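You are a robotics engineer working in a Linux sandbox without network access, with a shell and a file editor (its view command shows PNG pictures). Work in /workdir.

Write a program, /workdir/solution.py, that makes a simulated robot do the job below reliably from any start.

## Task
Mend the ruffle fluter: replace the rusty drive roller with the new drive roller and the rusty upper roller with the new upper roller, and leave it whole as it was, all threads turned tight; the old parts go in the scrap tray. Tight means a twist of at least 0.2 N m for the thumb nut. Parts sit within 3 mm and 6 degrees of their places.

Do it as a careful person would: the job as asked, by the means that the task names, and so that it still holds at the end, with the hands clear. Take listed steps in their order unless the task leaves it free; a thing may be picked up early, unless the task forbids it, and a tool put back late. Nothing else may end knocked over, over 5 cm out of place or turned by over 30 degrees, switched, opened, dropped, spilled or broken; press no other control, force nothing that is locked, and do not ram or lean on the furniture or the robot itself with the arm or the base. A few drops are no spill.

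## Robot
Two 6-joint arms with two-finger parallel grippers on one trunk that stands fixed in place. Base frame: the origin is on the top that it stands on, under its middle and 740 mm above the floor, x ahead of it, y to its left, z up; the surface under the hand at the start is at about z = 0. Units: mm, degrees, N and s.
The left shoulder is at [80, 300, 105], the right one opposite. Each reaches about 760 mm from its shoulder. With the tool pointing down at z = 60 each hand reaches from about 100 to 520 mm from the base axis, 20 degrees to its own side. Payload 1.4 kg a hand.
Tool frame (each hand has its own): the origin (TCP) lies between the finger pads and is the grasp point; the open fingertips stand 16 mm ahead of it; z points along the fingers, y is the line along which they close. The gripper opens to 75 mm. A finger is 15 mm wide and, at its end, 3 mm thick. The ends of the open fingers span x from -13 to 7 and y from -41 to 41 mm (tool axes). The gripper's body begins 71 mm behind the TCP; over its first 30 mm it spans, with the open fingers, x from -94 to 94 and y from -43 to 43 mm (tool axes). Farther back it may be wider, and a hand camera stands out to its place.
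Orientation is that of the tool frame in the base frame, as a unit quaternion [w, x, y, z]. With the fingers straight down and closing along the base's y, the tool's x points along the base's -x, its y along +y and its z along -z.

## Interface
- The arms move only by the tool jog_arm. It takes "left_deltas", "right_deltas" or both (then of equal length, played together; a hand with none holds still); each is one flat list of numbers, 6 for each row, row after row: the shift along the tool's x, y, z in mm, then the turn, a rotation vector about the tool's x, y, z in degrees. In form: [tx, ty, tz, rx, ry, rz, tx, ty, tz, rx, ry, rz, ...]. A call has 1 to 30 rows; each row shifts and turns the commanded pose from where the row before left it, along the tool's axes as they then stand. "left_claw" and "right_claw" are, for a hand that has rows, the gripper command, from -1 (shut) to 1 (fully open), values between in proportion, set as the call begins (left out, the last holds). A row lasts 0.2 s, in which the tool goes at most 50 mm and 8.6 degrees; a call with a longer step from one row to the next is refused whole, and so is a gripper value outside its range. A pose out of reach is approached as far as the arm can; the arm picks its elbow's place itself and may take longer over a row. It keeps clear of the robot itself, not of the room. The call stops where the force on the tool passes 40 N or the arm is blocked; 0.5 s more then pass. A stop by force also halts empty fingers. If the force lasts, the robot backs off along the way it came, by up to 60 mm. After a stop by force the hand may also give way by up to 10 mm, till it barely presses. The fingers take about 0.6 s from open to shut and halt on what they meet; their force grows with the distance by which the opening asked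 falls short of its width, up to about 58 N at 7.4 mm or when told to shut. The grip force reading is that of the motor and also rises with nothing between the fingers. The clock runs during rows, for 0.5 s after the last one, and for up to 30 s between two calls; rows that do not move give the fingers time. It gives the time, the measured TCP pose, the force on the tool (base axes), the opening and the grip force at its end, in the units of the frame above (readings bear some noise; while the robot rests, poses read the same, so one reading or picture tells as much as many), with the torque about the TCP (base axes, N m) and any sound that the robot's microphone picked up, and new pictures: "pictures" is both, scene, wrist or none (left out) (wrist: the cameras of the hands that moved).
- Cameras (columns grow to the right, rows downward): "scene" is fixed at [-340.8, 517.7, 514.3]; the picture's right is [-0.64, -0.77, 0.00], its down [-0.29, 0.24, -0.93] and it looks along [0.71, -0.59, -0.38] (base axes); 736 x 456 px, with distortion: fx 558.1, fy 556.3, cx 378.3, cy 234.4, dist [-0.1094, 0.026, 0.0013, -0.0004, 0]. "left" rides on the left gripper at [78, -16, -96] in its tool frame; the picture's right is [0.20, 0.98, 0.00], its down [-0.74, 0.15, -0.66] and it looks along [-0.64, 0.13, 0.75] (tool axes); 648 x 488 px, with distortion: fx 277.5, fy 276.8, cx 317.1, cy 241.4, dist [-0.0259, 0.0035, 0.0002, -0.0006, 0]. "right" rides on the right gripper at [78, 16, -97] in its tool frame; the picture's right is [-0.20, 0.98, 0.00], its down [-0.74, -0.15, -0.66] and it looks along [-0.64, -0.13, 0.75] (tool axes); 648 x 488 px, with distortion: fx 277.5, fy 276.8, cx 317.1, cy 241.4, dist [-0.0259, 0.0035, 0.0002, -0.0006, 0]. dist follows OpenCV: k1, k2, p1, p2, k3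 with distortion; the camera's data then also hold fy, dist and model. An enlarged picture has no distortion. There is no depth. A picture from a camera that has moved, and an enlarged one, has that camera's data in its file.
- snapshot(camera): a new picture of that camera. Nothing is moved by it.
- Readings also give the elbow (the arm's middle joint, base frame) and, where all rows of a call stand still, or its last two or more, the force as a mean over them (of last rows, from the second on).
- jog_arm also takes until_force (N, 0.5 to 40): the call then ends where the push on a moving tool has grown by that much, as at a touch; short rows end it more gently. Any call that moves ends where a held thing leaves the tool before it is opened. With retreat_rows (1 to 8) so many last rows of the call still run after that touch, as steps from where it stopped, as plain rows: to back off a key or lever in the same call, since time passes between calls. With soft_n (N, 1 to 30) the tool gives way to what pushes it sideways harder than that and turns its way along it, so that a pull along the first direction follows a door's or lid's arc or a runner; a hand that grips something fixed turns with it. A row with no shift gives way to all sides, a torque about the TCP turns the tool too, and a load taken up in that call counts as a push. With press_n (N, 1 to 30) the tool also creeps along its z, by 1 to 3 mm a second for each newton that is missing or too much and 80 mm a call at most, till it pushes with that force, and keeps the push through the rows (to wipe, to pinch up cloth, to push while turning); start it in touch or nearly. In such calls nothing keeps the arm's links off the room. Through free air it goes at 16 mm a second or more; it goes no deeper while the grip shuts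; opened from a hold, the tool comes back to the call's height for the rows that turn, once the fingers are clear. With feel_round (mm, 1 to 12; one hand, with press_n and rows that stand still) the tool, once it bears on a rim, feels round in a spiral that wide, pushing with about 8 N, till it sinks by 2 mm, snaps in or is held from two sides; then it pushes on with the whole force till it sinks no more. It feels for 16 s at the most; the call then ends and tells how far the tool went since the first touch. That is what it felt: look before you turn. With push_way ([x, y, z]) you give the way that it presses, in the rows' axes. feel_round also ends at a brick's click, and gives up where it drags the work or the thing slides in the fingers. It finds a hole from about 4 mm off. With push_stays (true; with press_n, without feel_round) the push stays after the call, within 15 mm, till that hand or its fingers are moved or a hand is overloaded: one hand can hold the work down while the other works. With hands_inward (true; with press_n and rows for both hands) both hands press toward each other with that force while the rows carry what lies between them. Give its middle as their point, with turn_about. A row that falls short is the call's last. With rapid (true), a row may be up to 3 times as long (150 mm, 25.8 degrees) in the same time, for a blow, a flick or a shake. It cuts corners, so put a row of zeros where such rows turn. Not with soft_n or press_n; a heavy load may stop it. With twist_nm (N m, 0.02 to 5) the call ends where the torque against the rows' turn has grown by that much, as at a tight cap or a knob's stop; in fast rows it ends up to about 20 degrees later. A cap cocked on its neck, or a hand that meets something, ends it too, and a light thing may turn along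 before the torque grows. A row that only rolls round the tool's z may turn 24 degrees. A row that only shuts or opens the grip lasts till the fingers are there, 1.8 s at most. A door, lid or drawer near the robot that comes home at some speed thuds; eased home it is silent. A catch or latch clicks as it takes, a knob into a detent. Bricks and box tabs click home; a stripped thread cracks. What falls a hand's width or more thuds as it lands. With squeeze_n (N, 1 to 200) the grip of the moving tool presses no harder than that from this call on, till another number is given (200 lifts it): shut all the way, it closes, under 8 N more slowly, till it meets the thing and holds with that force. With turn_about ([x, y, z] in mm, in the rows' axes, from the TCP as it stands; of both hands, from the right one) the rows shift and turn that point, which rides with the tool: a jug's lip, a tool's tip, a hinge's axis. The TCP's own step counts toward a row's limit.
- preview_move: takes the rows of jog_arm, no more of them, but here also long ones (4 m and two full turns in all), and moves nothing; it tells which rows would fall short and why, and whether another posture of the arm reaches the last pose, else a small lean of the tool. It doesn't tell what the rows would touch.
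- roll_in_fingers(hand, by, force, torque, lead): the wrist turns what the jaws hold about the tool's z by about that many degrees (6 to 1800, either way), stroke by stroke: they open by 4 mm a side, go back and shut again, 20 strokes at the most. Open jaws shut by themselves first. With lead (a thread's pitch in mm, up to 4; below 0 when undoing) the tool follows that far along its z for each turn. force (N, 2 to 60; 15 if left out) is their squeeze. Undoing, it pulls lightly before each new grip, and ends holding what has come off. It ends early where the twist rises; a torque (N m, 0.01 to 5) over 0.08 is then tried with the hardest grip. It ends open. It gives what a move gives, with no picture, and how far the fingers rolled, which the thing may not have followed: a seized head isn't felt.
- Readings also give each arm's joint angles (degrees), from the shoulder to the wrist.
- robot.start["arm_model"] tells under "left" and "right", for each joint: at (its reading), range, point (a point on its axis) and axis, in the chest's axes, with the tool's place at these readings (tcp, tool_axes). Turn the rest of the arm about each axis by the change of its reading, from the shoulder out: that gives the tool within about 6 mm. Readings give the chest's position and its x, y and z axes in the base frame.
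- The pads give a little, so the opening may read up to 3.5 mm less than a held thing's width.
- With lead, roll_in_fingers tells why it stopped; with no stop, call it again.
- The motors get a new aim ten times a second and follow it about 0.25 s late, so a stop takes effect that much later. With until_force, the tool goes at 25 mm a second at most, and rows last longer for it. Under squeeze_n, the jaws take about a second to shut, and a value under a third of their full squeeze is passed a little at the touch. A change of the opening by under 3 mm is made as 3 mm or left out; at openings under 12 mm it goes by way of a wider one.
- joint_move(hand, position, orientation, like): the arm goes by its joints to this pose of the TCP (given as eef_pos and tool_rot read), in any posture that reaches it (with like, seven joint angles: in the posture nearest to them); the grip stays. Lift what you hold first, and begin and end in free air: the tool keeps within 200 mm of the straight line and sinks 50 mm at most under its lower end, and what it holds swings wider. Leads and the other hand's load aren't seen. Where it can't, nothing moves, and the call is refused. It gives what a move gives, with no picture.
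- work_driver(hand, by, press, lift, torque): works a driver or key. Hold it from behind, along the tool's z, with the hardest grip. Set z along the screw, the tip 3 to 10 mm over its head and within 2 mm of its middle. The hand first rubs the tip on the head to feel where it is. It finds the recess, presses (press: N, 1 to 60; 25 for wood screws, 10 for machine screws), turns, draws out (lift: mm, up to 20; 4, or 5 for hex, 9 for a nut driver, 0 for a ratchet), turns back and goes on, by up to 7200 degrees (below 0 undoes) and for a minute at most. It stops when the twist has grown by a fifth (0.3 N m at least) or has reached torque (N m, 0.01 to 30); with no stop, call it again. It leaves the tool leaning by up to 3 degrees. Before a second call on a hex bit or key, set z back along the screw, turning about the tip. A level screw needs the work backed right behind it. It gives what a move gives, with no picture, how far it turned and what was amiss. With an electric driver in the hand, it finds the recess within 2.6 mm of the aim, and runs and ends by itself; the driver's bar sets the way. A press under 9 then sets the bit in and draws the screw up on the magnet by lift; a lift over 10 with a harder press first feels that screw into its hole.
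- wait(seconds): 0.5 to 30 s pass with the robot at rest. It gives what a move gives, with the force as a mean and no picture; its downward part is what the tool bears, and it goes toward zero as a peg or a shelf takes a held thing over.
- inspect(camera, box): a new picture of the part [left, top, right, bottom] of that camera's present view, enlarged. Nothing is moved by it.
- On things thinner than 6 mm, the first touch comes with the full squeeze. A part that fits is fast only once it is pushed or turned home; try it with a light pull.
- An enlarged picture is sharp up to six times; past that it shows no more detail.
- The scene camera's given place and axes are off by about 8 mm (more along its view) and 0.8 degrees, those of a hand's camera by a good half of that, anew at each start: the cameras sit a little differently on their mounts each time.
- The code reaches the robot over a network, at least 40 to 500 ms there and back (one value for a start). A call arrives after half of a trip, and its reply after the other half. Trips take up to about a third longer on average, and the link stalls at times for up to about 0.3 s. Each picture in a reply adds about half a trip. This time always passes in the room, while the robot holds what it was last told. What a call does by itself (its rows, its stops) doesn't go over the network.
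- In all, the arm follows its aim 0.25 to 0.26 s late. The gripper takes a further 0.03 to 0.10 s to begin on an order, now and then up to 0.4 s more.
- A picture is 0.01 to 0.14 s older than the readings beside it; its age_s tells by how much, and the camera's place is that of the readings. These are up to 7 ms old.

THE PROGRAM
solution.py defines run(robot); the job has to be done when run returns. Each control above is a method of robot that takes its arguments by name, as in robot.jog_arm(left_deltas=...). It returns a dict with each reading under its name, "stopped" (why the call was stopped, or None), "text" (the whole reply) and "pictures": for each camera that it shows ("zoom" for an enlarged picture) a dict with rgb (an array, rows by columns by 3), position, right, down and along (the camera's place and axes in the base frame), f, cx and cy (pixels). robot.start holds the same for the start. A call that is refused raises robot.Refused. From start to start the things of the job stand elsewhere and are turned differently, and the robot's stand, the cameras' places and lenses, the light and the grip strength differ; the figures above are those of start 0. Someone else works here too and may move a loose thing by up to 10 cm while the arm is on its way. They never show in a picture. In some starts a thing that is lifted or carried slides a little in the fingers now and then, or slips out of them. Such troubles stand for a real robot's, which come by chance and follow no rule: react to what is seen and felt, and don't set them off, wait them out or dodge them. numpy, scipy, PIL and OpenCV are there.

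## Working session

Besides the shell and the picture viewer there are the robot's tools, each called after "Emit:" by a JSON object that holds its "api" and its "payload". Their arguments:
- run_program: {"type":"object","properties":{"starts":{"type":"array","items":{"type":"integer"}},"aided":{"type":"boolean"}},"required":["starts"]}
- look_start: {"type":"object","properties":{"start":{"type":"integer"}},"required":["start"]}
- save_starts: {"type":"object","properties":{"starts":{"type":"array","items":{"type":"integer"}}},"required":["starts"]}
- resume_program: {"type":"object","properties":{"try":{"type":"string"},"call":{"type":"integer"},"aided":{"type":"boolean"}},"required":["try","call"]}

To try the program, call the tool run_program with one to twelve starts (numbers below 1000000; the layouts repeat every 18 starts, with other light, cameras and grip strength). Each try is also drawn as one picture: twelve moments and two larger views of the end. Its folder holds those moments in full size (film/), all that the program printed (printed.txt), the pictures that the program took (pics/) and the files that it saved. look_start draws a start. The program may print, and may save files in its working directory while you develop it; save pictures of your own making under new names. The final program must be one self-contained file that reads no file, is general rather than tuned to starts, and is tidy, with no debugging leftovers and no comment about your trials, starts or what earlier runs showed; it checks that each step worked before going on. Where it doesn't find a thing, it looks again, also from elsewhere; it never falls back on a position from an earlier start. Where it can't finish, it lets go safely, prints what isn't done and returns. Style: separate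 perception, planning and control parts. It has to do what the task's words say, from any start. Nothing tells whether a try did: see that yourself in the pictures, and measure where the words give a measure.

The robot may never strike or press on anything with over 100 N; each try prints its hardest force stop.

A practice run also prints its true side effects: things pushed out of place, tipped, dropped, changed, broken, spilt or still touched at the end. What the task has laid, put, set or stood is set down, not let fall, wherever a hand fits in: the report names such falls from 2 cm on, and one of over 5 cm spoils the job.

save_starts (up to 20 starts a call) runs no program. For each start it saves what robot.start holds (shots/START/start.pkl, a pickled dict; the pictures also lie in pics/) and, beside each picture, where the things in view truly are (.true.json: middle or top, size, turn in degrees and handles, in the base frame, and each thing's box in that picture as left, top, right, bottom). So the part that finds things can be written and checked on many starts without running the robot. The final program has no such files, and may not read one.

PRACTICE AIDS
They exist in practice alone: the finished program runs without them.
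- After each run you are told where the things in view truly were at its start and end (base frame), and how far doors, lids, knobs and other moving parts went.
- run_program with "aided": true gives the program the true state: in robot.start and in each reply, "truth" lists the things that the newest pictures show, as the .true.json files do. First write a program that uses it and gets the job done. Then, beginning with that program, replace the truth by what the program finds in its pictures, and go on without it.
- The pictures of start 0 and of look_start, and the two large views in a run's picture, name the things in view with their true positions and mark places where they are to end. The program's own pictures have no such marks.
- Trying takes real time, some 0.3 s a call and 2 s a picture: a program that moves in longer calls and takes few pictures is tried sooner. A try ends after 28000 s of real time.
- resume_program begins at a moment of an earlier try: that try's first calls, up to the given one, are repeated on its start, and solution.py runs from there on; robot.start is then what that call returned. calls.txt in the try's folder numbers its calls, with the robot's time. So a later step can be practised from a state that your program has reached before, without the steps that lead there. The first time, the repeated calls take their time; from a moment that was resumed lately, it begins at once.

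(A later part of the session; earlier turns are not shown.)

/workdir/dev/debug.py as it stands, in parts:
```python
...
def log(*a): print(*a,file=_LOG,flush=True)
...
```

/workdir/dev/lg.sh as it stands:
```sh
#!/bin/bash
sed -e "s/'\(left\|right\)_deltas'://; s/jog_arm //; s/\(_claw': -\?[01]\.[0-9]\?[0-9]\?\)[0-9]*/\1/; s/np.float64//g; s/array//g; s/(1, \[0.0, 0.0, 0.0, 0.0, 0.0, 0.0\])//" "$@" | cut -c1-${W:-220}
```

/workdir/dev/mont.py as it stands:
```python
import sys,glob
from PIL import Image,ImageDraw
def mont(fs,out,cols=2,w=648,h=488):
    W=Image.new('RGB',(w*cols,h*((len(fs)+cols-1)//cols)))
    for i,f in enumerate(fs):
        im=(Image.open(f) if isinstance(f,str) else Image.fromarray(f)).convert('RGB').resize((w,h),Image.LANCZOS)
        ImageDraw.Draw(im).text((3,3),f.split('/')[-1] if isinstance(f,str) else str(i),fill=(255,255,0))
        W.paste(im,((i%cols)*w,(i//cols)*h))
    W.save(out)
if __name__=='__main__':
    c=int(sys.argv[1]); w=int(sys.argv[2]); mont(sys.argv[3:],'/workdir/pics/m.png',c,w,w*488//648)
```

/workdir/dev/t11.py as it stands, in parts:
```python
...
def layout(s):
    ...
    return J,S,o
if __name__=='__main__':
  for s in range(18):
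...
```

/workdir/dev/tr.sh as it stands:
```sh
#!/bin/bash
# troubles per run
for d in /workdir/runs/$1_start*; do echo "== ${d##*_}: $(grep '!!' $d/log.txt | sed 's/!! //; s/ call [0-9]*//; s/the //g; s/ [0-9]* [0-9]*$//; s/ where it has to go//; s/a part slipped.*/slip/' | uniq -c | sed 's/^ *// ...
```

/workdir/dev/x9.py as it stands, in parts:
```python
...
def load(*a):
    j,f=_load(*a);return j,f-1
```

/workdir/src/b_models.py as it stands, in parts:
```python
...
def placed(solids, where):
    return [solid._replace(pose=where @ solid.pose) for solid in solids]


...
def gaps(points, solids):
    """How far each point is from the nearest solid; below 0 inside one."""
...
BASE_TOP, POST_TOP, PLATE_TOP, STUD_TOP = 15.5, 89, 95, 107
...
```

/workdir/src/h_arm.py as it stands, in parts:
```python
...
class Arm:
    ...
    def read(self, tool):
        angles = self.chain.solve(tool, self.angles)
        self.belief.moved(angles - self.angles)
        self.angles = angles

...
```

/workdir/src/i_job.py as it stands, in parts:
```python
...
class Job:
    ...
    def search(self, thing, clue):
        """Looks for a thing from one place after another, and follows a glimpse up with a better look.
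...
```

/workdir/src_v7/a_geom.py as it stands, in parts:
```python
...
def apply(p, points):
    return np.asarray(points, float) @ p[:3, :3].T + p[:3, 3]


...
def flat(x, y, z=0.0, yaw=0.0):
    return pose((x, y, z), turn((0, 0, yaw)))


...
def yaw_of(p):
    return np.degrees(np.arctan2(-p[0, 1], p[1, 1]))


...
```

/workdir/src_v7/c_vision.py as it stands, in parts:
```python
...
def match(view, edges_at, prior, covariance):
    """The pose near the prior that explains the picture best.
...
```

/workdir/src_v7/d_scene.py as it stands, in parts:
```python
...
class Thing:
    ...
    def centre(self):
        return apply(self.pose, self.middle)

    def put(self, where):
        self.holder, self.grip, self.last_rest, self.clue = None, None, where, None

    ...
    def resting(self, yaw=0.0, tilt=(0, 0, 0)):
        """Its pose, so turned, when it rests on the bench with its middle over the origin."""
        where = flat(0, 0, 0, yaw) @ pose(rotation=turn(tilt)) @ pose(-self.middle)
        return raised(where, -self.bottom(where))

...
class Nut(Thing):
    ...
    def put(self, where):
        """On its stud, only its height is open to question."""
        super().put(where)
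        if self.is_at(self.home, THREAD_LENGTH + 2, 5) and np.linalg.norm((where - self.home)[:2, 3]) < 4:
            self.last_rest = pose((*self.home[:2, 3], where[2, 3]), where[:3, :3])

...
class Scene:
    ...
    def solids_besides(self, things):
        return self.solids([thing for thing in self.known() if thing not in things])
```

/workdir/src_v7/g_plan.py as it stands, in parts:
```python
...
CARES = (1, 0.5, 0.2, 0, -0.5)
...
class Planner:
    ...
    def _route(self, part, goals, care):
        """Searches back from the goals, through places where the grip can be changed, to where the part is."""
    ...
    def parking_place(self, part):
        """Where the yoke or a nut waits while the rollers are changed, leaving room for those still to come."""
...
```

```bash
cd /workdir/dev; ./tr.sh 036 | cut -c1-260 | head -40; n=$(grep -n "CHECKPOINT 9 " ../runs/036_start108/log.txt | cut -d: -f1); tail -n +$n ../runs/036_start108/log.txt | grep -E "^(!!|  = (spot|seat|sight|transfer|gauge)|>+ (feel|let_go|lift|put_as))" | head -60 | cut -c1-150
```

```text
== start100: hover slip;11 search right thumb nut is not to be seen;
== start101: expect right thumb nut is not where it was;
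== start102: 
== start103: 
== start104: check_held left thumb nut is not in hand;
== start105: 
== start106: 
== start107: 
== start108: hover slip;2 check_seat yoke does not sit in its place;seat yoke does not go into its place;check_held yoke is not in hand;2 expect yoke is not where it was;check_held yoke is not in hand;seat yoke does not go into its place;search yoke is not to 
== start109: 
== start110: 
== start111: 
  = transfer (right,[0.0, -0.5, 24.5, -124.7, 124.7, 5.4],36,[0.0, 0.0, 89.0, 0.0, 0.0, 0.0],True)
  = spot yoke True [-138.2, 48.1, 9.4, 4.7, -8.7, 7.0]  err[-3.9, 3.0, 9.3] tilt180 
  = spot yoke True [-137.2, 47.8, 1.3, 3.6, -12.6, 8.5]  err[-3.7, 2.8, 1.0] tilt180 
>>>>> lift right yoke
  = gauge yoke True [-0.4, 6.2, 124.8, -6.9, 0.1, -1.2]  err[-1.4, 6.6, -6.3] tilt175 grip [-4.1, 0.7, 32.7, 122.3, -119.2, -12.8]
  = gauge yoke True [0.4, -2.2, 114.7, -1.6, 0.0, 0.7]  err[-1.6, 6.1, -6.3] tilt173 grip [-3.6, 0.9, 33.3, 121.6, -118.4, -14.0]
  = seat yoke None [0.8, 0.9, 85.9, 0.4, -0.4, -0.2]  err[-1.3, 7.8, -8.1] tilt179 grip [-3.6, 0.9, 33.3, 121.6, -118.4, -14.0]
>>>> let_go right yoke [0.0, 0.0, 89.0, 0.0, 0.0, 0.0]
  = spot yoke True [6.1, -0.5, 89.6, 0.1, 0.3, -0.3]  err[-2.8, 6.5, -2.4] tilt166 
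!! check_seat the yoke does not sit in its place call 417
  = transfer (right,[0.0, -0.5, 24.5, -124.7, 124.7, 5.4],36,[0.0, 0.0, 89.0, 0.0, 0.0, 0.0],True)
  = spot yoke True [5.6, 0.7, 94.9, 5.4, 2.3, -0.2]  err[-2.9, 6.6, 2.8] tilt166 
  = spot yoke True [6.6, 1.1, 94.0, 6.4, -0.3, -0.2]  err[-2.5, 6.8, 1.9] tilt166 
>>>>> lift right yoke
  = gauge yoke True [-1.1, -2.3, 120.8, -9.5, 0.5, -0.4]  err[-1.0, 4.7, -10.3] tilt172 grip [5.1, 0.5, 35.3, 120.0, -118.3, -15.1]
  = gauge yoke True [2.5, 0.7, 114.5, 0.2, -0.4, 0.6]  err[-1.6, 7.6, -10.5] tilt175 grip [4.7, 0.4, 36.5, 120.0, -118.9, -14.4]
  = seat yoke None [0.8, 0.5, 83.1, 0.3, -0.4, -0.1]  err[-1.2, 8.4, -10.9] tilt178 grip [4.7, 0.4, 36.5, 120.0, -118.9, -14.4]
>>>> let_go right yoke [0.0, 0.0, 89.0, 0.0, 0.0, 0.0]
  = spot yoke True [0.3, -2.6, 88.6, 0.5, 0.1, 0.2]  err[-1.7, 5.3, -5.4] tilt177 
!! check_seat the yoke does not sit in its place call 447
  = transfer (right,[0.0, -0.5, 24.5, -124.7, 124.7, 5.4],36,[0.0, 0.0, 89.0, 0.0, 0.0, 0.0],True)
  = spot yoke True [2.4, -2.9, 85.2, -0.5, -4.3, -0.0]  err[-0.5, 5.2, -8.8] tilt177 
  = spot yoke True [0.2, -3.4, 84.2, -0.8, 1.8, -0.1]  err[-1.4, 4.8, -9.8] tilt177 
>>>>> lift right yoke
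  = gauge yoke True [2.1, 1.5, 126.1, 1.2, 0.6, -0.0]  err[-0.8, 4.3, -11.9] tilt177 grip [-0.4, -0.8, 28.5, 125.7, -125.8, -3.7]
  = gauge yoke True [0.9, 0.7, 115.9, 0.9, -0.2, -0.1]  err[-0.1, 5.5, -13.1] tilt178 grip [-0.8, -1.1, 29.6, 125.9, -126.2, -3.2]
  = gauge yoke True [0.9, -0.5, 117.8, 0.5, -0.5, 0.2]  err[0.8, 4.4, -13.2] tilt178 grip [-0.8, -1.1, 29.9, 126.0, -126.3, -3.0]
  = gauge yoke True [0.5, -0.5, 116.5, 0.5, -0.4, 0.0]  err[0.4, 4.4, -13.5] tilt178 grip [-0.8, -1.1, 29.9, 126.0, -126.4, -2.9]
  = gauge yoke True [-0.1, -0.7, 116.6, 0.0, -0.2, 0.2]  err[0.9, 4.3, -13.4] tilt178 grip [-0.7, -1.0, 29.9, 126.0, -126.3, -2.9]
  = gauge yoke True [0.5, -0.7, 116.3, 0.1, -0.1, -0.2]  err[0.5, 4.3, -13.7] tilt178 grip [-0.7, -1.0, 29.9, 126.0, -126.3, -2.8]
!! seat the yoke does not go into its place call 519
>>> put_aside right yoke
>>>> lift right yoke
  = gauge yoke True [-119.1, 50.4, 41.4, 0.8, -0.7, -0.1]  err[1.8, 6.2, -14.6] tilt179 grip [-0.8, -1.0, 30.1, 126.2, -126.5, -2.5]
>>>> let_go right yoke [-119.4, 50.1, -11.3, 0.2, -0.2, -0.0]
  = sight scrap tray [1.8, -290.5, 14.6] [0.6, -290.8, -0.1, -0.2, 0.0, 0.0]  
  = sight cradle [-72.3, 279.8, 21.6] [-73.5, 283.0, 0.6, 0.1, 0.0, -11.3]  
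  = sight cradle [-72.7, 279.8, 22.0] [-73.5, 283.0, 0.6, 0.1, 0.0, -11.3]  
  = sight cradle [-68.9, 283.8, 19.3] [-73.5, 283.0, 0.6, 0.1, 0.0, -11.3]  
  = sight cradle [-73.5, 283.4, 19.3] [-73.5, 283.0, 0.6, 0.1, 0.0, -11.3]  
  = sight cradle [-75.3, 277.1, 19.1] [-73.5, 283.0, 0.6, 0.1, 0.0, -11.3]  
  = sight cradle [-72.7, 284.0, 18.6] [-73.5, 283.0, 0.6, 0.1, 0.0, -11.3]  
  = sight cradle [-71.4, 277.5, 21.5] [-70.9, 277.6, 0.8, 0.3, 0.1, -11.8]  
  = sight left thumb nut [-179.7, 175.3, 17.2] [-179.7, 175.2, 0.1, 0.0, 0.0, 0.0]  
  = sight right thumb nut [-100.2, -84.7, 17.0] [-100.2, -84.7, -0.0, -0.0, -0.0, 45.0]  
  = sight rusty drive roller [-35.7, -286.2, 23.0] [-33.0, -276.4, 21.5, -3.7, 0.5, -15.6]  
  = sight rusty upper roller [25.9, -297.0, 17.8] [26.0, -297.1, 18.0, 0.0, 0.2, 165.2]  
  = sight yoke [-122.1, 42.4, 22.1] [-119.4, 50.1, -11.3, 0.2, -0.2, -0.0]  
  = sight yoke [-121.7, 57.7, 12.0] [-119.4, 50.1, -11.3, 0.2, -0.2, -0.0]  
  = sight yoke [-118.3, 55.6, 12.0] [-119.4, 50.1, -11.3, 0.2, -0.2, -0.0]  
  = sight yoke [-123.8, 41.8, 27.4] [-119.4, 50.1, -11.3, 0.2, -0.2, -0.0]  
  = sight yoke [-125.5, 35.6, 11.9] [-119.4, 50.1, -11.3, 0.2, -0.2, -0.0]  
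  = sight yoke [-122.3, 43.3, 20.3] [-119.4, 50.1, -11.3, 0.2, -0.2, -0.0]  
  = sight yoke [-126.5, 18.1, 12.0] [-119.4, 50.1, -11.3, 0.2, -0.2, -0.0]  
  = sight yoke [-123.5, 45.6, 11.9] [-119.4, 50.1, -11.3, 0.2, -0.2, -0.0]  
  = sight yoke [-121.7, 26.6, 11.9] [-119.4, 50.1, -11.3, 0.2, -0.2, -0.0]  
  = sight yoke [-123.0, 43.2, 22.6] [-120.1, 43.6, 11.0, 2.2, -13.9, -1.3]  
  = transfer (right,[0.0, -0.5, 24.5, -124.7, 124.7, 5.4],36,[0.0, 0.0, 89.0, 0.0, 0.0, 0.0],True)
  = spot yoke True [-120.2, 46.5, 7.3, 4.8, -12.1, 1.0]  
  = spot yoke True [-119.4, 47.6, 5.7, 4.5, -18.3, 1.2]  
```

```bash
cd /workdir/dev; for s in 100 108 104; do f=../runs/036_start$s/log.txt; n=$(grep -n -m1 '^!!' $f | cut -d: -f1); sed -n "$((n-7)),$((n+1))p" $f | W=250 ./lg.sh | grep -v "^  fit"; echo; done; ls ../runs | sed 's/_start/ /' | awk '{a[$1]=a[$1]" "$2} END{for(k in a) print k, a[k]}' | sort
```

```text
  #212 t473.7 { (2, [-2.5, -4.3, -11.1, -0.6, 0.1, 0.1])} -> p[275.0, -11.9, 158.0] F[-2.4, -4.1, -3.0] M[0.01, -0.04, -0.03] op24.7 g49.8  
>>>> lift right right thumb nut
  #213 t475.1 { (2, [-3.9, 1.2, -23.7, 4.1, -0.0, -0.1])} -> p[273.6, -13.0, 171.5] F[0.8, -1.0, -2.2] M[0.06, 0.01, 0.06] op26.0 g0.2  
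>>> set_down right right thumb nut [-150.0, -180.0, 0.0, 0.0, 0.0, 30.0]
>>>> hover right right thumb nut [-150.0, -180.0, 25.0, 0.0, 0.0, 30.0]
  #214 t476.6 { (18, [54.7, 179.6, 100.3, 3.3, 3.2, 60.0])} -> p[274.3, -12.2, 178.5] F[-0.7, -1.1, 0.5] M[0.01, 0.0, -0.02] op0.0 g38.5 stopped in row 1 (right hand): the held thing left the tool; the commanded pose is now the measured one stopped i
  RESID 78.9 n18 [ 19.  -31.6  57.5 -27.2   6.2  78.9]
!! hover a part slipped from the right hand call 214
>> free_hand

  #242 t478.7 {'right_claw': -1.0,  } -> p[305.7, -99.9, 110.9] F[2.6, 1.3, -1.1] M[-0.09, 0.02, 0.02] op15.5 g58.1  
>>>> lift right yoke
  #243 t480.2 { (4, [-2.1, 1.4, -26.9, -0.6, 0.6, 0.1])} -> p[305.2, -100.5, 135.9] F[-0.2, -0.9, -2.5] M[-0.01, -0.09, 0.04] op15.5 g57.6  
>>> set_down right yoke [-120.0, 50.0, 0.0, 0.0, 0.0, 0.0]
>>>> hover right yoke [-120.0, 50.0, 25.0, 0.0, 0.0, 0.0]
  #244 t482.7 { (14, [-29.9, 122.7, 100.2, 0.3, 1.4, -0.1])} -> p[213.9, -54.8, 179.7] F[-0.3, 0.1, -0.1] M[0.0, 0.0, 0.04] op0.0 g44.7 stopped in row 7 (right hand): the held thing left the tool; the commanded pose is now the measured one heard: thu
  RESID 30.7 n14 [  5.3  -0.3  30.7 -29.8   0.6   5.3]
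!! hover a part slipped from the right hand call 244
>> free_hand

  #138 t275.7 {'left_claw': 0.60,  } -> p[293.8, 86.5, 141.1] F[-2.3, 1.8, -2.5] M[0.02, -0.08, 0.03] op59.7 g0.0  
  #139 t278.5 {'rapid': True,  (11, [16.2, 1.2, 0.4, 23.6, 3.4, 148.5])} -> p[291.1, 95.5, 137.0] F[4.3, -3.8, 2.3] M[0.02, -0.11, 0.11] op59.7 g0.0  
  #140 t279.3 { (1, [-2.6, -0.7, -0.3, -0.2, 0.1, 0.6])} -> p[288.2, 94.7, 137.7] F[2.6, -2.0, 0.8] M[0.01, -0.06, 0.06] op59.7 g0.1  
  #141 t280.5 {'left_claw': -1.0,  } -> p[289.4, 94.0, 137.5] F[3.6, -1.9, 2.0] M[0.06, 0.07, 0.04] op24.7 g52.3  
  #142 t283.3 {'rapid': True,  (11, [2.3, 6.6, -3.7, -24.3, -1.2, -149.6])} -> p[292.3, 87.1, 140.2] F[4.9, -4.1, 2.7] M[-0.01, 0.0, -0.05] op24.7 g53.2  
>>>>> pulls_off left
  #143 t284.6 { (2, [-3.1, -2.1, -18.7, 3.2, 0.1, 0.6])} -> p[291.6, 86.1, 155.7] F[3.2, -2.4, 0.1] M[0.02, -0.09, 0.0] op5.9 g0.1  
!! check_held the left thumb nut is not in the hand call 143
>> free_hand

029  45 47 49 50 51 53 54 55 58 59 61 64
030  45 47 49 55 58 59 66 69 70 72 74 75
031  76 77 78 79 80 81 82 83 84 85 86 87
032  88 89 90 91 92 93 94 95 96 97 98 99
033  88
034  88
035  93
036  100 101 102 103 104 105 106 107 108 109 110 111
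```

```bash
cd /workdir/dev; grep -E "^(!!|  = (sight)|>+ (look_for))" ../runs/036_start100/log.txt | sed -n 12,56p | cut -c1-110 | awk '/look_for/{printf "%s ",$0;next}{print}' | sed 's/>* look_for right thumb nut//; s/ *= sight right thumb nut/ =>/' | cut -c1-110
```

```text
  = sight new upper roller [92.8, 266.8, 35.1] [92.8, 266.9, 35.2, -0.1, 0.0, -0.4]  err[-1.2, -0.1, 0.2] tilt
!! hover a part slipped from the right hand call 214
 right [11.2, -111.4, 190.0, -76.4, 154.9, 5.3] 0.2 => None [21.0, -74.0, 100.6, -0.0, -0.0, 0.0]  err[-0.0, -
 right [39.9, -108.7, 190.0, -143.0, 95.6, 8.9] 0.2 => None [21.0, -74.0, 100.6, -0.0, -0.0, 0.0]  err[-0.0, -
 right [-21.8, -91.1, 190.0, 11.0, 170.7, 2.2] 0.1 => None [21.0, -74.0, 100.6, -0.0, -0.0, 0.0]  err[-0.0, -4
 left [-6.8, 84.4, 190.0, 34.4, 168.7, -2.4] 0.1 => None [21.0, -74.0, 100.6, -0.0, -0.0, 0.0]  err[-0.0, -43.
 right [-10.3, -228.0, 190.0, -22.1, 170.6, 1.5] 0.1 => None [21.0, -74.0, 100.6, -0.0, -0.0, 0.0]  err[-0.0, 
 right [-53.5, -102.3, 190.0, -141.6, 102.9, 9.9] 0.1 => None [21.0, -74.0, 100.6, -0.0, -0.0, 0.0]  err[-0.0,
 right [71.8, -101.4, 190.0, -2.4, 169.2, 4.1] 0.1 => None [21.0, -74.0, 100.6, -0.0, -0.0, 0.0]  err[-0.0, -4
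 right [-123.4, 27.8, 190.0, -111.5, 128.2, 12.2] 0.1 => [21.0, -74.0, 117.6] [21.0, -74.0, 100.6, -0.0, -0.0,
 right [12.1, -112.1, 190.0, -76.5, 154.9, 5.3] 0.1 => None [21.0, -74.0, 100.6, -0.0, -0.0, 0.0]  err[-0.0, -
 right [-99.7, 11.9, 189.9, -106.7, 132.5, 11.2] 0.1 => None [21.0, -74.0, 100.6, -0.0, -0.0, 0.0]  err[-0.0, 
 left [3.0, 319.1, 190.0, -57.7, 162.5, 4.0] 0.1 => None [21.0, -74.0, 100.6, -0.0, -0.0, 0.0]  err[-0.0, -43.
 left [82.2, 130.3, 190.0, 111.5, 130.6, -6.7] 0.1 => None [21.0, -74.0, 100.6, -0.0, -0.0, 0.0]  err[-0.0, -4
 right [-122.4, -128.4, 190.0, -107.9, 136.0, 7.5] 0.1 => None [21.0, -74.0, 100.6, -0.0, -0.0, 0.0]  err[-0.0
 left [-73.2, -144.8, 190.0, 102.4, 131.6, -14.0] 0.1 => None [21.0, -74.0, 100.6, -0.0, -0.0, 0.0]  err[-0.0,
 right [1.3, -336.4, 190.0, 22.2, 170.6, -1.6] 0.1 => None [21.0, -74.0, 100.6, -0.0, -0.0, 0.0]  err[-0.0, -4
 right [85.5, -134.7, 190.0, -124.3, 116.2, 7.5] 0.1 => None [21.0, -74.0, 100.6, -0.0, -0.0, 0.0]  err[-0.0, 
!! search the right thumb nut is not to be seen call 310
 right [11.3, -111.5, 190.0, -76.7, 154.8, 5.4] 0.2 => None [21.0, -74.0, 100.6, -0.0, -0.0, 0.0]  err[-0.0, -
 right [38.8, -109.8, 190.0, -142.8, 95.1, 8.7] 0.2 => None [21.0, -74.0, 100.6, -0.0, -0.0, 0.0]  err[-0.0, -
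 right [-22.7, -92.6, 190.0, 10.7, 170.5, 2.9] 0.1 => [197.1, -515.0, 17.6] [21.0, -74.0, 100.6, -0.0, -0.0, 0
 right [142.0, -508.5, 190.0, 33.5, 165.2, -3.6] 0.1 => None [21.0, -74.0, 100.6, -0.0, -0.0, 0.0]  err[-0.0, 
 left [-6.7, 84.5, 190.0, 34.7, 168.6, -2.4] 0.1 => None [21.0, -74.0, 100.6, -0.0, -0.0, 0.0]  err[-0.0, -43.
```

```bash
cd /workdir/dev; f=../runs/036_start100/log.txt; L=$(awk '/look_for right thumb/{w=1} w&&/^  fit/{sub("fit","",$1); printf "%03d ", $1; w=0}' $f | cut -d' ' -f2,7,12,16); echo $L; python3 mont.py 2 700 $(for n in $L; do echo ../runs/036_start100/fits/$n.jpg; done)
```

```text
081 103 121 131
```

View /workdir/pics/m.png

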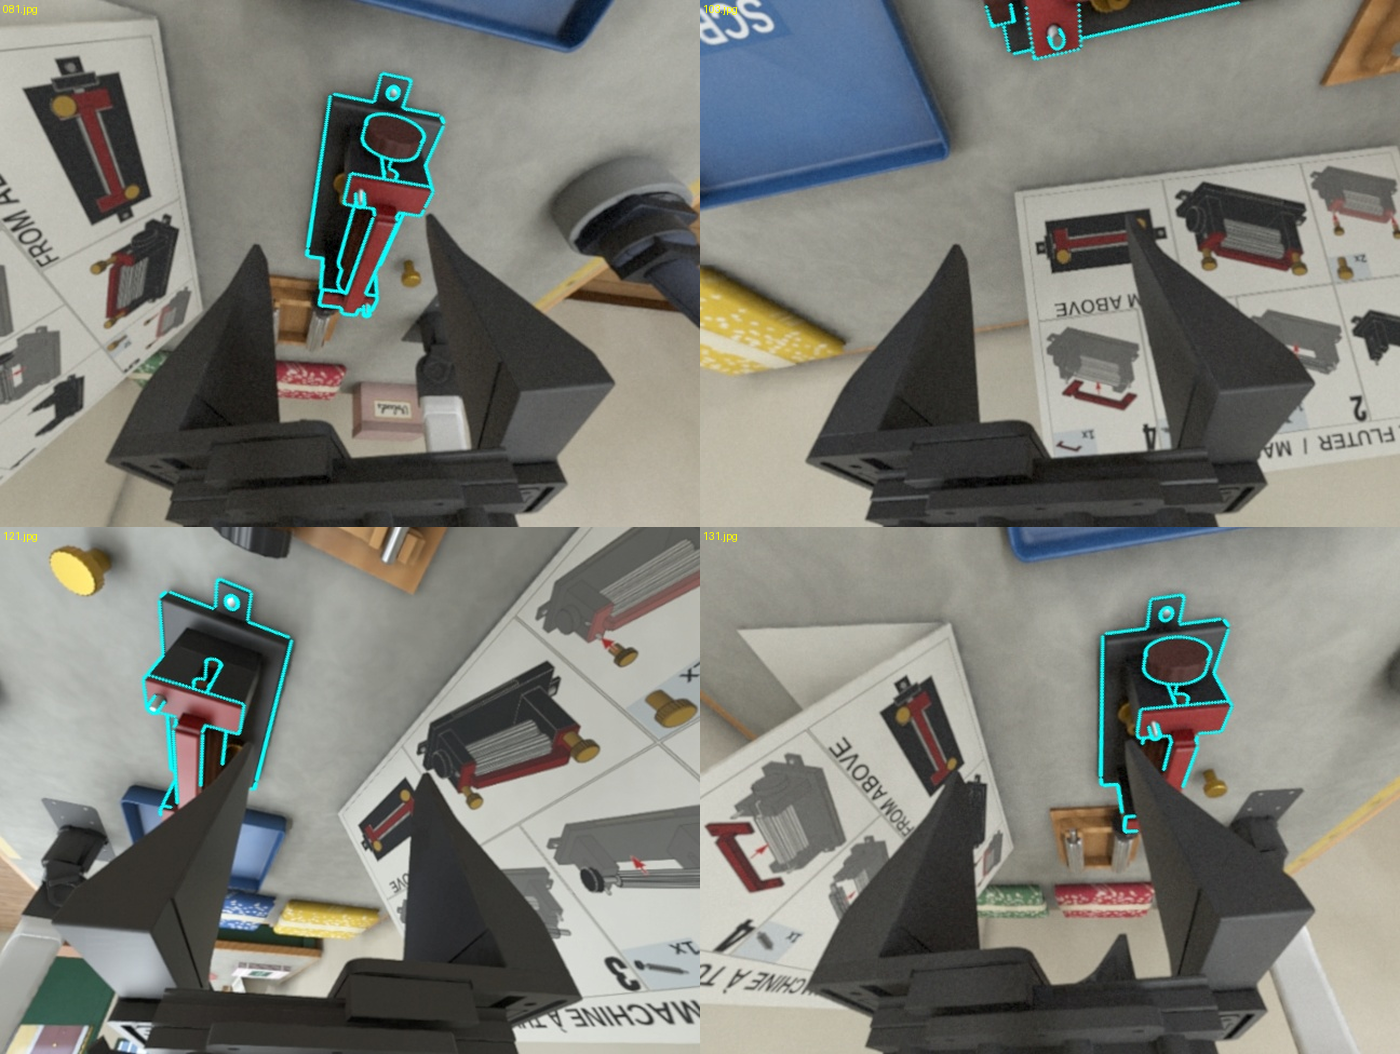

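```bash
cd /workdir/dev; cat > t53.py <<'E'
from t11 import *
from multiprocessing import Pool
def case(k):
    rng=np.random.default_rng(k);s=[0,1,4,5,6,7,10,16][k%8];J,S,o=layout(s);P=J.planner
    for th in S.nuts: th.put(P.parking_place(th))
    th=S.nuts[k//8%2];kind=rng.choice(3,p=[.2,.25,.55])
    while 1:
        way=[th.resting(),th.resting(0,(0,180,0)),th.resting(rng.uniform(0,360),(0,75,0))][kind]
        w=flat(rng.uniform(-42,42),rng.uniform(-55,55),BASE_TOP)@way
        pts=np.vstack([apply(x.pose,np.array([(np.cos(a)*x.half[0],np.sin(a)*x.half[0],z*x.half[2]) for a in np.arange(0,6.28,.4) for z in(-1,0,1)])) for x in placed(th.solids,w)])
        if gaps(pts,S.solids_besides([th])).min()>-.2: break
    th.put(w);t=time.time();g=[th.home]
    for care in CARES:
        p=P._route(th,g,care)
        if p: break
    return ['up','down','lying'][kind],(care if p else 'FAIL'),'far' if th.centre[0]>0 else 'near',s,th.centre.round(),round(yaw_of(w)),round(time.time()-t)
if __name__=='__main__':
    R_=Pool(2).map(case,range(120))
    from collections import Counter
    for k,v in sorted(Counter((r[2],r[0],str(r[1])) for r in R_).items()): print(k,v)
    print([(r[0],r[3],r[4][:2].tolist(),r[5]) for r in R_ if r[1]=='FAIL'][:30])
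E
time python3 t53.py
```

```text
Still running in the background as job /tmp/bash_jobs.1000/ae5d53e20c27 (pid 13332).
```

```bash
cat /tmp/bash_jobs.1000/ae5d53e20c27/stdout
```

```text
('far', 'down', '-0.5') 4
('far', 'down', '0.2') 6
('far', 'down', '1') 1
('far', 'down', 'FAIL') 2
('far', 'lying', '-0.5') 7
('far', 'lying', '0') 5
('far', 'lying', '0.5') 1
('far', 'lying', '1') 2
('far', 'lying', 'FAIL') 20
('far', 'up', '-0.5') 1
('far', 'up', '0') 1
('far', 'up', '0.2') 1
('far', 'up', '0.5') 2
('far', 'up', '1') 3
('near', 'down', '-0.5') 3
('near', 'down', '0') 1
('near', 'down', '0.2') 2
('near', 'down', '1') 9
('near', 'down', 'FAIL') 1
('near', 'lying', '-0.5') 9
('near', 'lying', '0') 1
('near', 'lying', '0.2') 2
('near', 'lying', '0.5') 3
('near', 'lying', '1') 5
('near', 'lying', 'FAIL') 20
('near', 'up', '0.2') 1
('near', 'up', '1') 7
[('lying', 1, [-30.0, 49.0], -18), ('down', 4, [26.0, -45.0], 0), ('lying', 6, [40.0, -46.0], -176), ('lying', 7, [-22.0, -7.0], -125), ('lying', 10, [-11.0, -14.0], 124), ('lying', 1, [35.0, 40.0], -102), ('lying', 4, [28.0, -39.0], 75), ('lying', 16, [-31.0, -42.0], -129), ('lying', 6, [27.0, 35.0], 119), ('lying', 16, [15.0, -3.0], 24), ('lying', 10, [19.0, 15.0], 90), ('lying', 0, [35.0, -3.0], -111), ('lying', 1, [-31.0, 36.0], -84), ('lying', 4, [30.0, 22.0], 158), ('lying', 7, [-8.0, 19.0], -146), ('lying', 16, [25.0, 6.0], -90), ('lying', 4, [-8.0, -26.0], -160), ('lying', 5, [-21.0, -31.0], 111), ('lying', 16, [-24.0, -30.0], -47), ('lying', 1, [29.0, -18.0], 169), ('lying', 5, [-32.0, -13.0], -63), ('lying', 10, [24.0, -23.0], -91), ('lying', 16, [-25.0, 1.0], -3), ('lying', 6, [15.0, 14.0], -55), ('lying', 0, [-16.0, 8.0], -102), ('down', 5, [21.0, 47.0], 0), ('lying', 16, [-31.0, -2.0], 31), ('down', 5, [-21.0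, 43.0], 0), ('lying', 10, [10.0, -14.0], 63), ('lying', 16, [-28.0, -2.0], -78)]
```

```bash
cd /workdir/dev; cat > t54.py <<'E'
import re,glob
for run in sorted(glob.glob('/workdir/runs/0*')):
    try: L=open(run+'/log.txt').read().split('\n')
    except: continue
    inj=-99;tg=None;what=''
    for i,l in enumerate(L):
        if 'INJECT drop' in l: inj=i
        m=re.match(r'  #(\d+) t([\d.]+) ',l)
        if re.match(r'>+ (lift|pulls_off)',l): what=l.strip('> ');
        if m:
            t=float(m[2])
            if "_claw': -1.0" in l: tg=t
            if 'held thing left' in l or (l.startswith('!!') and 'not in the hand' in l):
                if i-inj>8: print(run[-11:],what,'dt',round(t-tg,1),re.search(r'p\[.*?\]',l)[0],re.search(r'stopped in row \d+',l)[0] if 'stopped in row' in l else '')
E
python3 t54.py; grep -c "not in the hand" ../runs/032*/log.txt | grep -v ":0"; ./tr.sh 032 | cut -c1-150 | grep -E "slip|hand"
```

```text
029_start47 pulls_off left dt 4.4 p[294.2, 84.0, 156.8] stopped in row 2
030_start49 lift right right thumb nut dt 3.2 p[192.2, -79.1, 110.2] stopped in row 4
030_start55 lift right yoke dt 2.9 p[180.7, -27.3, 121.1] stopped in row 4
030_start66 lift right right thumb nut dt 9.7 p[106.6, -121.2, 63.9] stopped in row 18
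030_start70 lift left left thumb nut dt 7.8 p[179.7, 25.2, 187.4] stopped in row 7
031_start77 lift right right thumb nut dt 7.5 p[280.7, -120.2, 169.2] stopped in row 1
031_start78 lift left right thumb nut dt 3.6 p[195.4, 100.6, 161.2] stopped in row 6
031_start79 lift left left thumb nut dt 8.2 p[179.6, 120.1, 181.5] stopped in row 9
031_start79 lift right right thumb nut dt 8.0 p[193.8, -93.1, 183.1] stopped in row 7
031_start80 lift right yoke dt 4.0 p[195.8, -9.7, 112.4] stopped in row 4
031_start80 lift right right thumb nut dt 3.1 p[159.2, -157.4, 60.1] stopped in row 1
032_start91 lift right right thumb nut dt 9.4 p[194.5, -148.8, 131.8] stopped in row 12
032_start97 lift left left thumb nut dt 9.2 p[158.6, 146.1, 181.2] stopped in row 13
032_start97 pulls_off right dt 4.7 p[284.4, -74.3, 155.4] stopped in row 2
36_start100 lift right right thumb nut dt 7.7 p[274.3, -12.2, 178.5] stopped in row 1
36_start104 pulls_off left dt 4.5 p[291.9, 86.4, 155.7] stopped in row 1
36_start108 lift right yoke dt 4.0 p[213.9, -54.8, 179.7] stopped in row 7
== start91: hover slip;
== start94: reach_for left hand does not get to new upper roller;
== start97: hover slip;pulls_off slip;
```

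```bash
cd /workdir/dev; sed -e 's/^    th=S.nuts\[k\/\/8%2\]/    S.yoke.put(P.parking_place(S.yoke));S.rusty_upper.put(P.tray_places(S.rusty_upper)[0]);S.rusty_drive.put(P.tray_places(S.rusty_drive)[0])\n    th=S.nuts[k\/\/8%2]/; s/g=\[th.home\]/g=[P.parking_place(th)]/; s/range(120)/range(80)/; s/p=\[.2,.25,.55\]/p=[.1,.2,.7]/' t53.py > t55.py; timeout 570 python3 t55.py
```

```text
(no output)
```

```bash
cd /workdir/dev; sed -i 's/range(80)/range(64)/' t55.py; (python3 t55.py > /tmp/t55.out 2>&1 &) ; python3 - <<'E'
from lib import *
import glob
for n in (244,245,246,247,248,249,250):
    f,kw,o=pickle.load(open(f'/workdir/runs/036_start108/rec/{n:04d}.pkl','rb'))
    print(n,f,[{k:v for k,v in t.items() if k in('centre','tilt','yaw')} for t in o.get('truth',[]) if 'yoke' in t['name']])
E
n=$(grep -n -m1 '^!!' ../runs/036_start108/log.txt | cut -d: -f1); sed -n "$n,$((n+45))p" ../runs/036_start108/log.txt | grep -E "fit|sight|look_for" | cut -c1-140 | head -24
```

```text
244 jog_arm [{'centre': [174.0, -56.0, 12.0], 'yaw': -82.0, 'tilt': 180}]
245 jog_arm [{'centre': [174.0, -56.0, 12.0], 'yaw': -82.0, 'tilt': 180}]
246 jog_arm [{'centre': [174.0, -56.0, 12.0], 'yaw': -82.0, 'tilt': 180}]
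247 jog_arm [{'centre': [174.0, -56.0, 12.0], 'yaw': -82.0, 'tilt': 180}]
248 jog_arm [{'centre': [174.0, -56.0, 12.0], 'yaw': -82.0, 'tilt': 180}]
249 jog_arm [{'centre': [174.0, -56.0, 12.0], 'yaw': -82.0, 'tilt': 180}]
250 jog_arm [{'centre': [174.0, -56.0, 12.0], 'yaw': -82.0, 'tilt': 180}]
>>>>> look_for yoke right [-101.8, 2.7, 190.0, -82.4, 151.9, 5.8] 0.2
  fit95 score 0.66 n773 f278 d[ 2.   0.2 -0.7  0.  -0.2 -0.2] sd[0.2 0.1 0.2 0.1 0.1 0.1] 1.7s
  fit96 score 0.21 n258 f443 d[-43.1  -1.    0.1  -0.   -0.    0.3] sd[0.3 0.3 0.4 0.2 0.2 0.4] 1.0s
  fit97 score 0.20 n226 f323 d[  3.9 -21.5   0.3   0.    0.   -0.7] sd[0.7 0.3 0.4 0.2 0.2 0.7] 2.2s
  fit98 score 0.22 n252 f443 d[-19.1 -15.4   0.   -0.   -0.   -0.1] sd[0.4 0.2 0.4 0.2 0.2 0.4] 3.5s
  fit99 score 0.38 n261 f583 d[-3.3  8.2 -0.   0.  -0.1 -1.7] sd[0.1 0.5 0.4 0.2 0.2 0.1] 1.1s
  fit100 score 0.40 n242 f583 d[ 0.5 -7.2 -1.8 -1.5 -6.6 -1.7] sd[0.4 0.8 1.2 0.7 0.8 0.2] 1.2s
  fit101 score 0.45 n245 f583 d[ 2.7 -9.2 -1.4 -1.2 -7.2  0.3] sd[0.2 0.3 0.8 0.5 0.8 0.1] 1.9s
  fit102 score 0.53 n249 f583 d[ 1.2 -9.3  1.2 -3.8 -2.  -0. ] sd[0.2 0.2 0.9 0.6 0.7 0.1] 1.3s
  fit103 score 0.37 n252 f583 d[ 0.8 -7.3  2.  -2.8  1.1  2.9] sd[0.4 0.3 1.3 1.9 1.6 0.2] 2.1s
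  fit104 score 0.60 n250 f583 d[ 0.1 -0.2  2.5 -1.4 -2.   0.1] sd[0.2 0.2 1.  0.7 0.8 0.2] 3.7s
  fit105 score 0.57 n251 f583 d[ 0.2 -0.1  0.6 -0.5 -0.9  0.1] sd[0.2 0.2 1.  0.6 0.8 0.2] 3.0s
  fit106 score 0.56 n250 f583 d[-0.1  1.6  4.2 10.  -0.9 -1.3] sd[0.2 0.2 0.9 0.5 0.7 0.1] 0.8s
  fit107 score 0.56 n248 f583 d[-0.1  0.1 -0.3  0.5  0.4 -0. ] sd[0.2 0.2 0.9 0.5 0.7 0.1] 1.6s
  fit108 score 0.60 n264 f583 d[ 2.5  4.5 -9.   1.7 -5.5  1.4] sd[0.2 0.5 1.4 0.9 0.6 0.1] 3.7s
  = sight yoke [-139.3, 44.3, 26.2] [0.1, 0.1, 89.1, 0.2, -0.1, -0.0]  err[136.1, -43.9, 89.1] tilt180 
>>>>> look_for yoke right [-143.8, 0.5, 190.0, -93.9, 145.5, 6.6] 0.2
  fit109 score 0.73 n691 f278 d[ 0.6 -0.5 -0.2 -0.  -0.  -0.1] sd[0.2 0.1 0.2 0.1 0.1 0.1] 2.1s
  fit110 score 0.26 n216 f459 d[-22.5 -16.7   0.1  -0.    0.    0.1] sd[0.5 0.2 0.4 0.2 0.2 0.4] 2.4s
  fit111 score 0.19 n261 f376 d[-10.7  61.3  -0.8   0.   -0.2 -12.5] sd[0.4 1.3 0.4 0.2 0.2 0.3] 1.7s
  fit112 score 0.25 n213 f459 d[-22.2  -2.8  -0.   -0.   -0.   -0.1] sd[0.5 0.2 0.4 0.2 0.2 0.5] 3.2s
  fit113 score 0.34 n274 f519 d[-1.3 -5.1 -0.  -0.  -0.  -0.2] sd[0.2 0.1 0.4 0.2 0.2 0.2] 2.7s
  fit114 score 0.46 n279 f519 d[-3.7  8.9  4.1 12.7 -1.  -1. ] sd[0.3 0.3 1.2 0.7 0.7 0.2] 2.4s
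  fit115 score 0.60 n275 f519 d[ -1.1   5.3   1.1   8.7 -12.   -0.9] sd[0.3 0.2 1.  0.8 0.8 0.1] 2.2s
```

```bash
cd /workdir/dev; cat /tmp/t55.out; sed -n 30,105p ../src/a_geom.py | grep -E "^def |\"\"\""; grep -n "opening_for" ../src/*.py
```

```text
def angle_of(matrix):
def pose(at=(0, 0, 0), rotation=None):
def inverse(p):
def apply(p, points):
def from_twist(twist):
def twist_of(p):
def adjoint(p):
    """Carries small twists from the frame of a pose to its parent frame."""
def flat(x, y, z=0.0, yaw=0.0):
def raised(p, height):
def yaw_of(p):
def unit(vector):
def angle_between(a, b):
def swing(a, b):
    """The least rotation that brings direction a to direction b."""
def grid(*ticks):
    """Rows of all combinations of the given coordinates; the last one changes fastest."""
def box_corners(low, high):
def spread(*deviations):
    """Covariance of independent errors."""
../src/g_plan.py:14:def opening_for(part, care=1):
../src/g_plan.py:88:                if self.has_room(tool, opening_for(part, care), obstacles + own, care):
../src/g_plan.py:121:                return Plan(hold[0], offset @ grasps[hold[1]], opening_for(part, care),
../src/i_job.py:241:        arm.grip(opening_for(part) - 2)
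```

```bash
cd /workdir; ls; wc -l src/*.py; cat /tmp/t55.out; ps aux | grep t55 | head -3
```

```text
__pycache__
dev
pics
runs
shots
solution.py
src
src_v0
src_v1
src_v2
src_v3
src_v3b
src_v4
src_v5
src_v6
src_v7
start0
tab.py
  114 src/a_geom.py
  165 src/b_models.py
  328 src/c_vision.py
  234 src/d_scene.py
  100 src/e_kin.py
  214 src/f_eye.py
  224 src/g_plan.py
  223 src/h_arm.py
  451 src/i_job.py
   13 src/z_run.py
 2066 total
```

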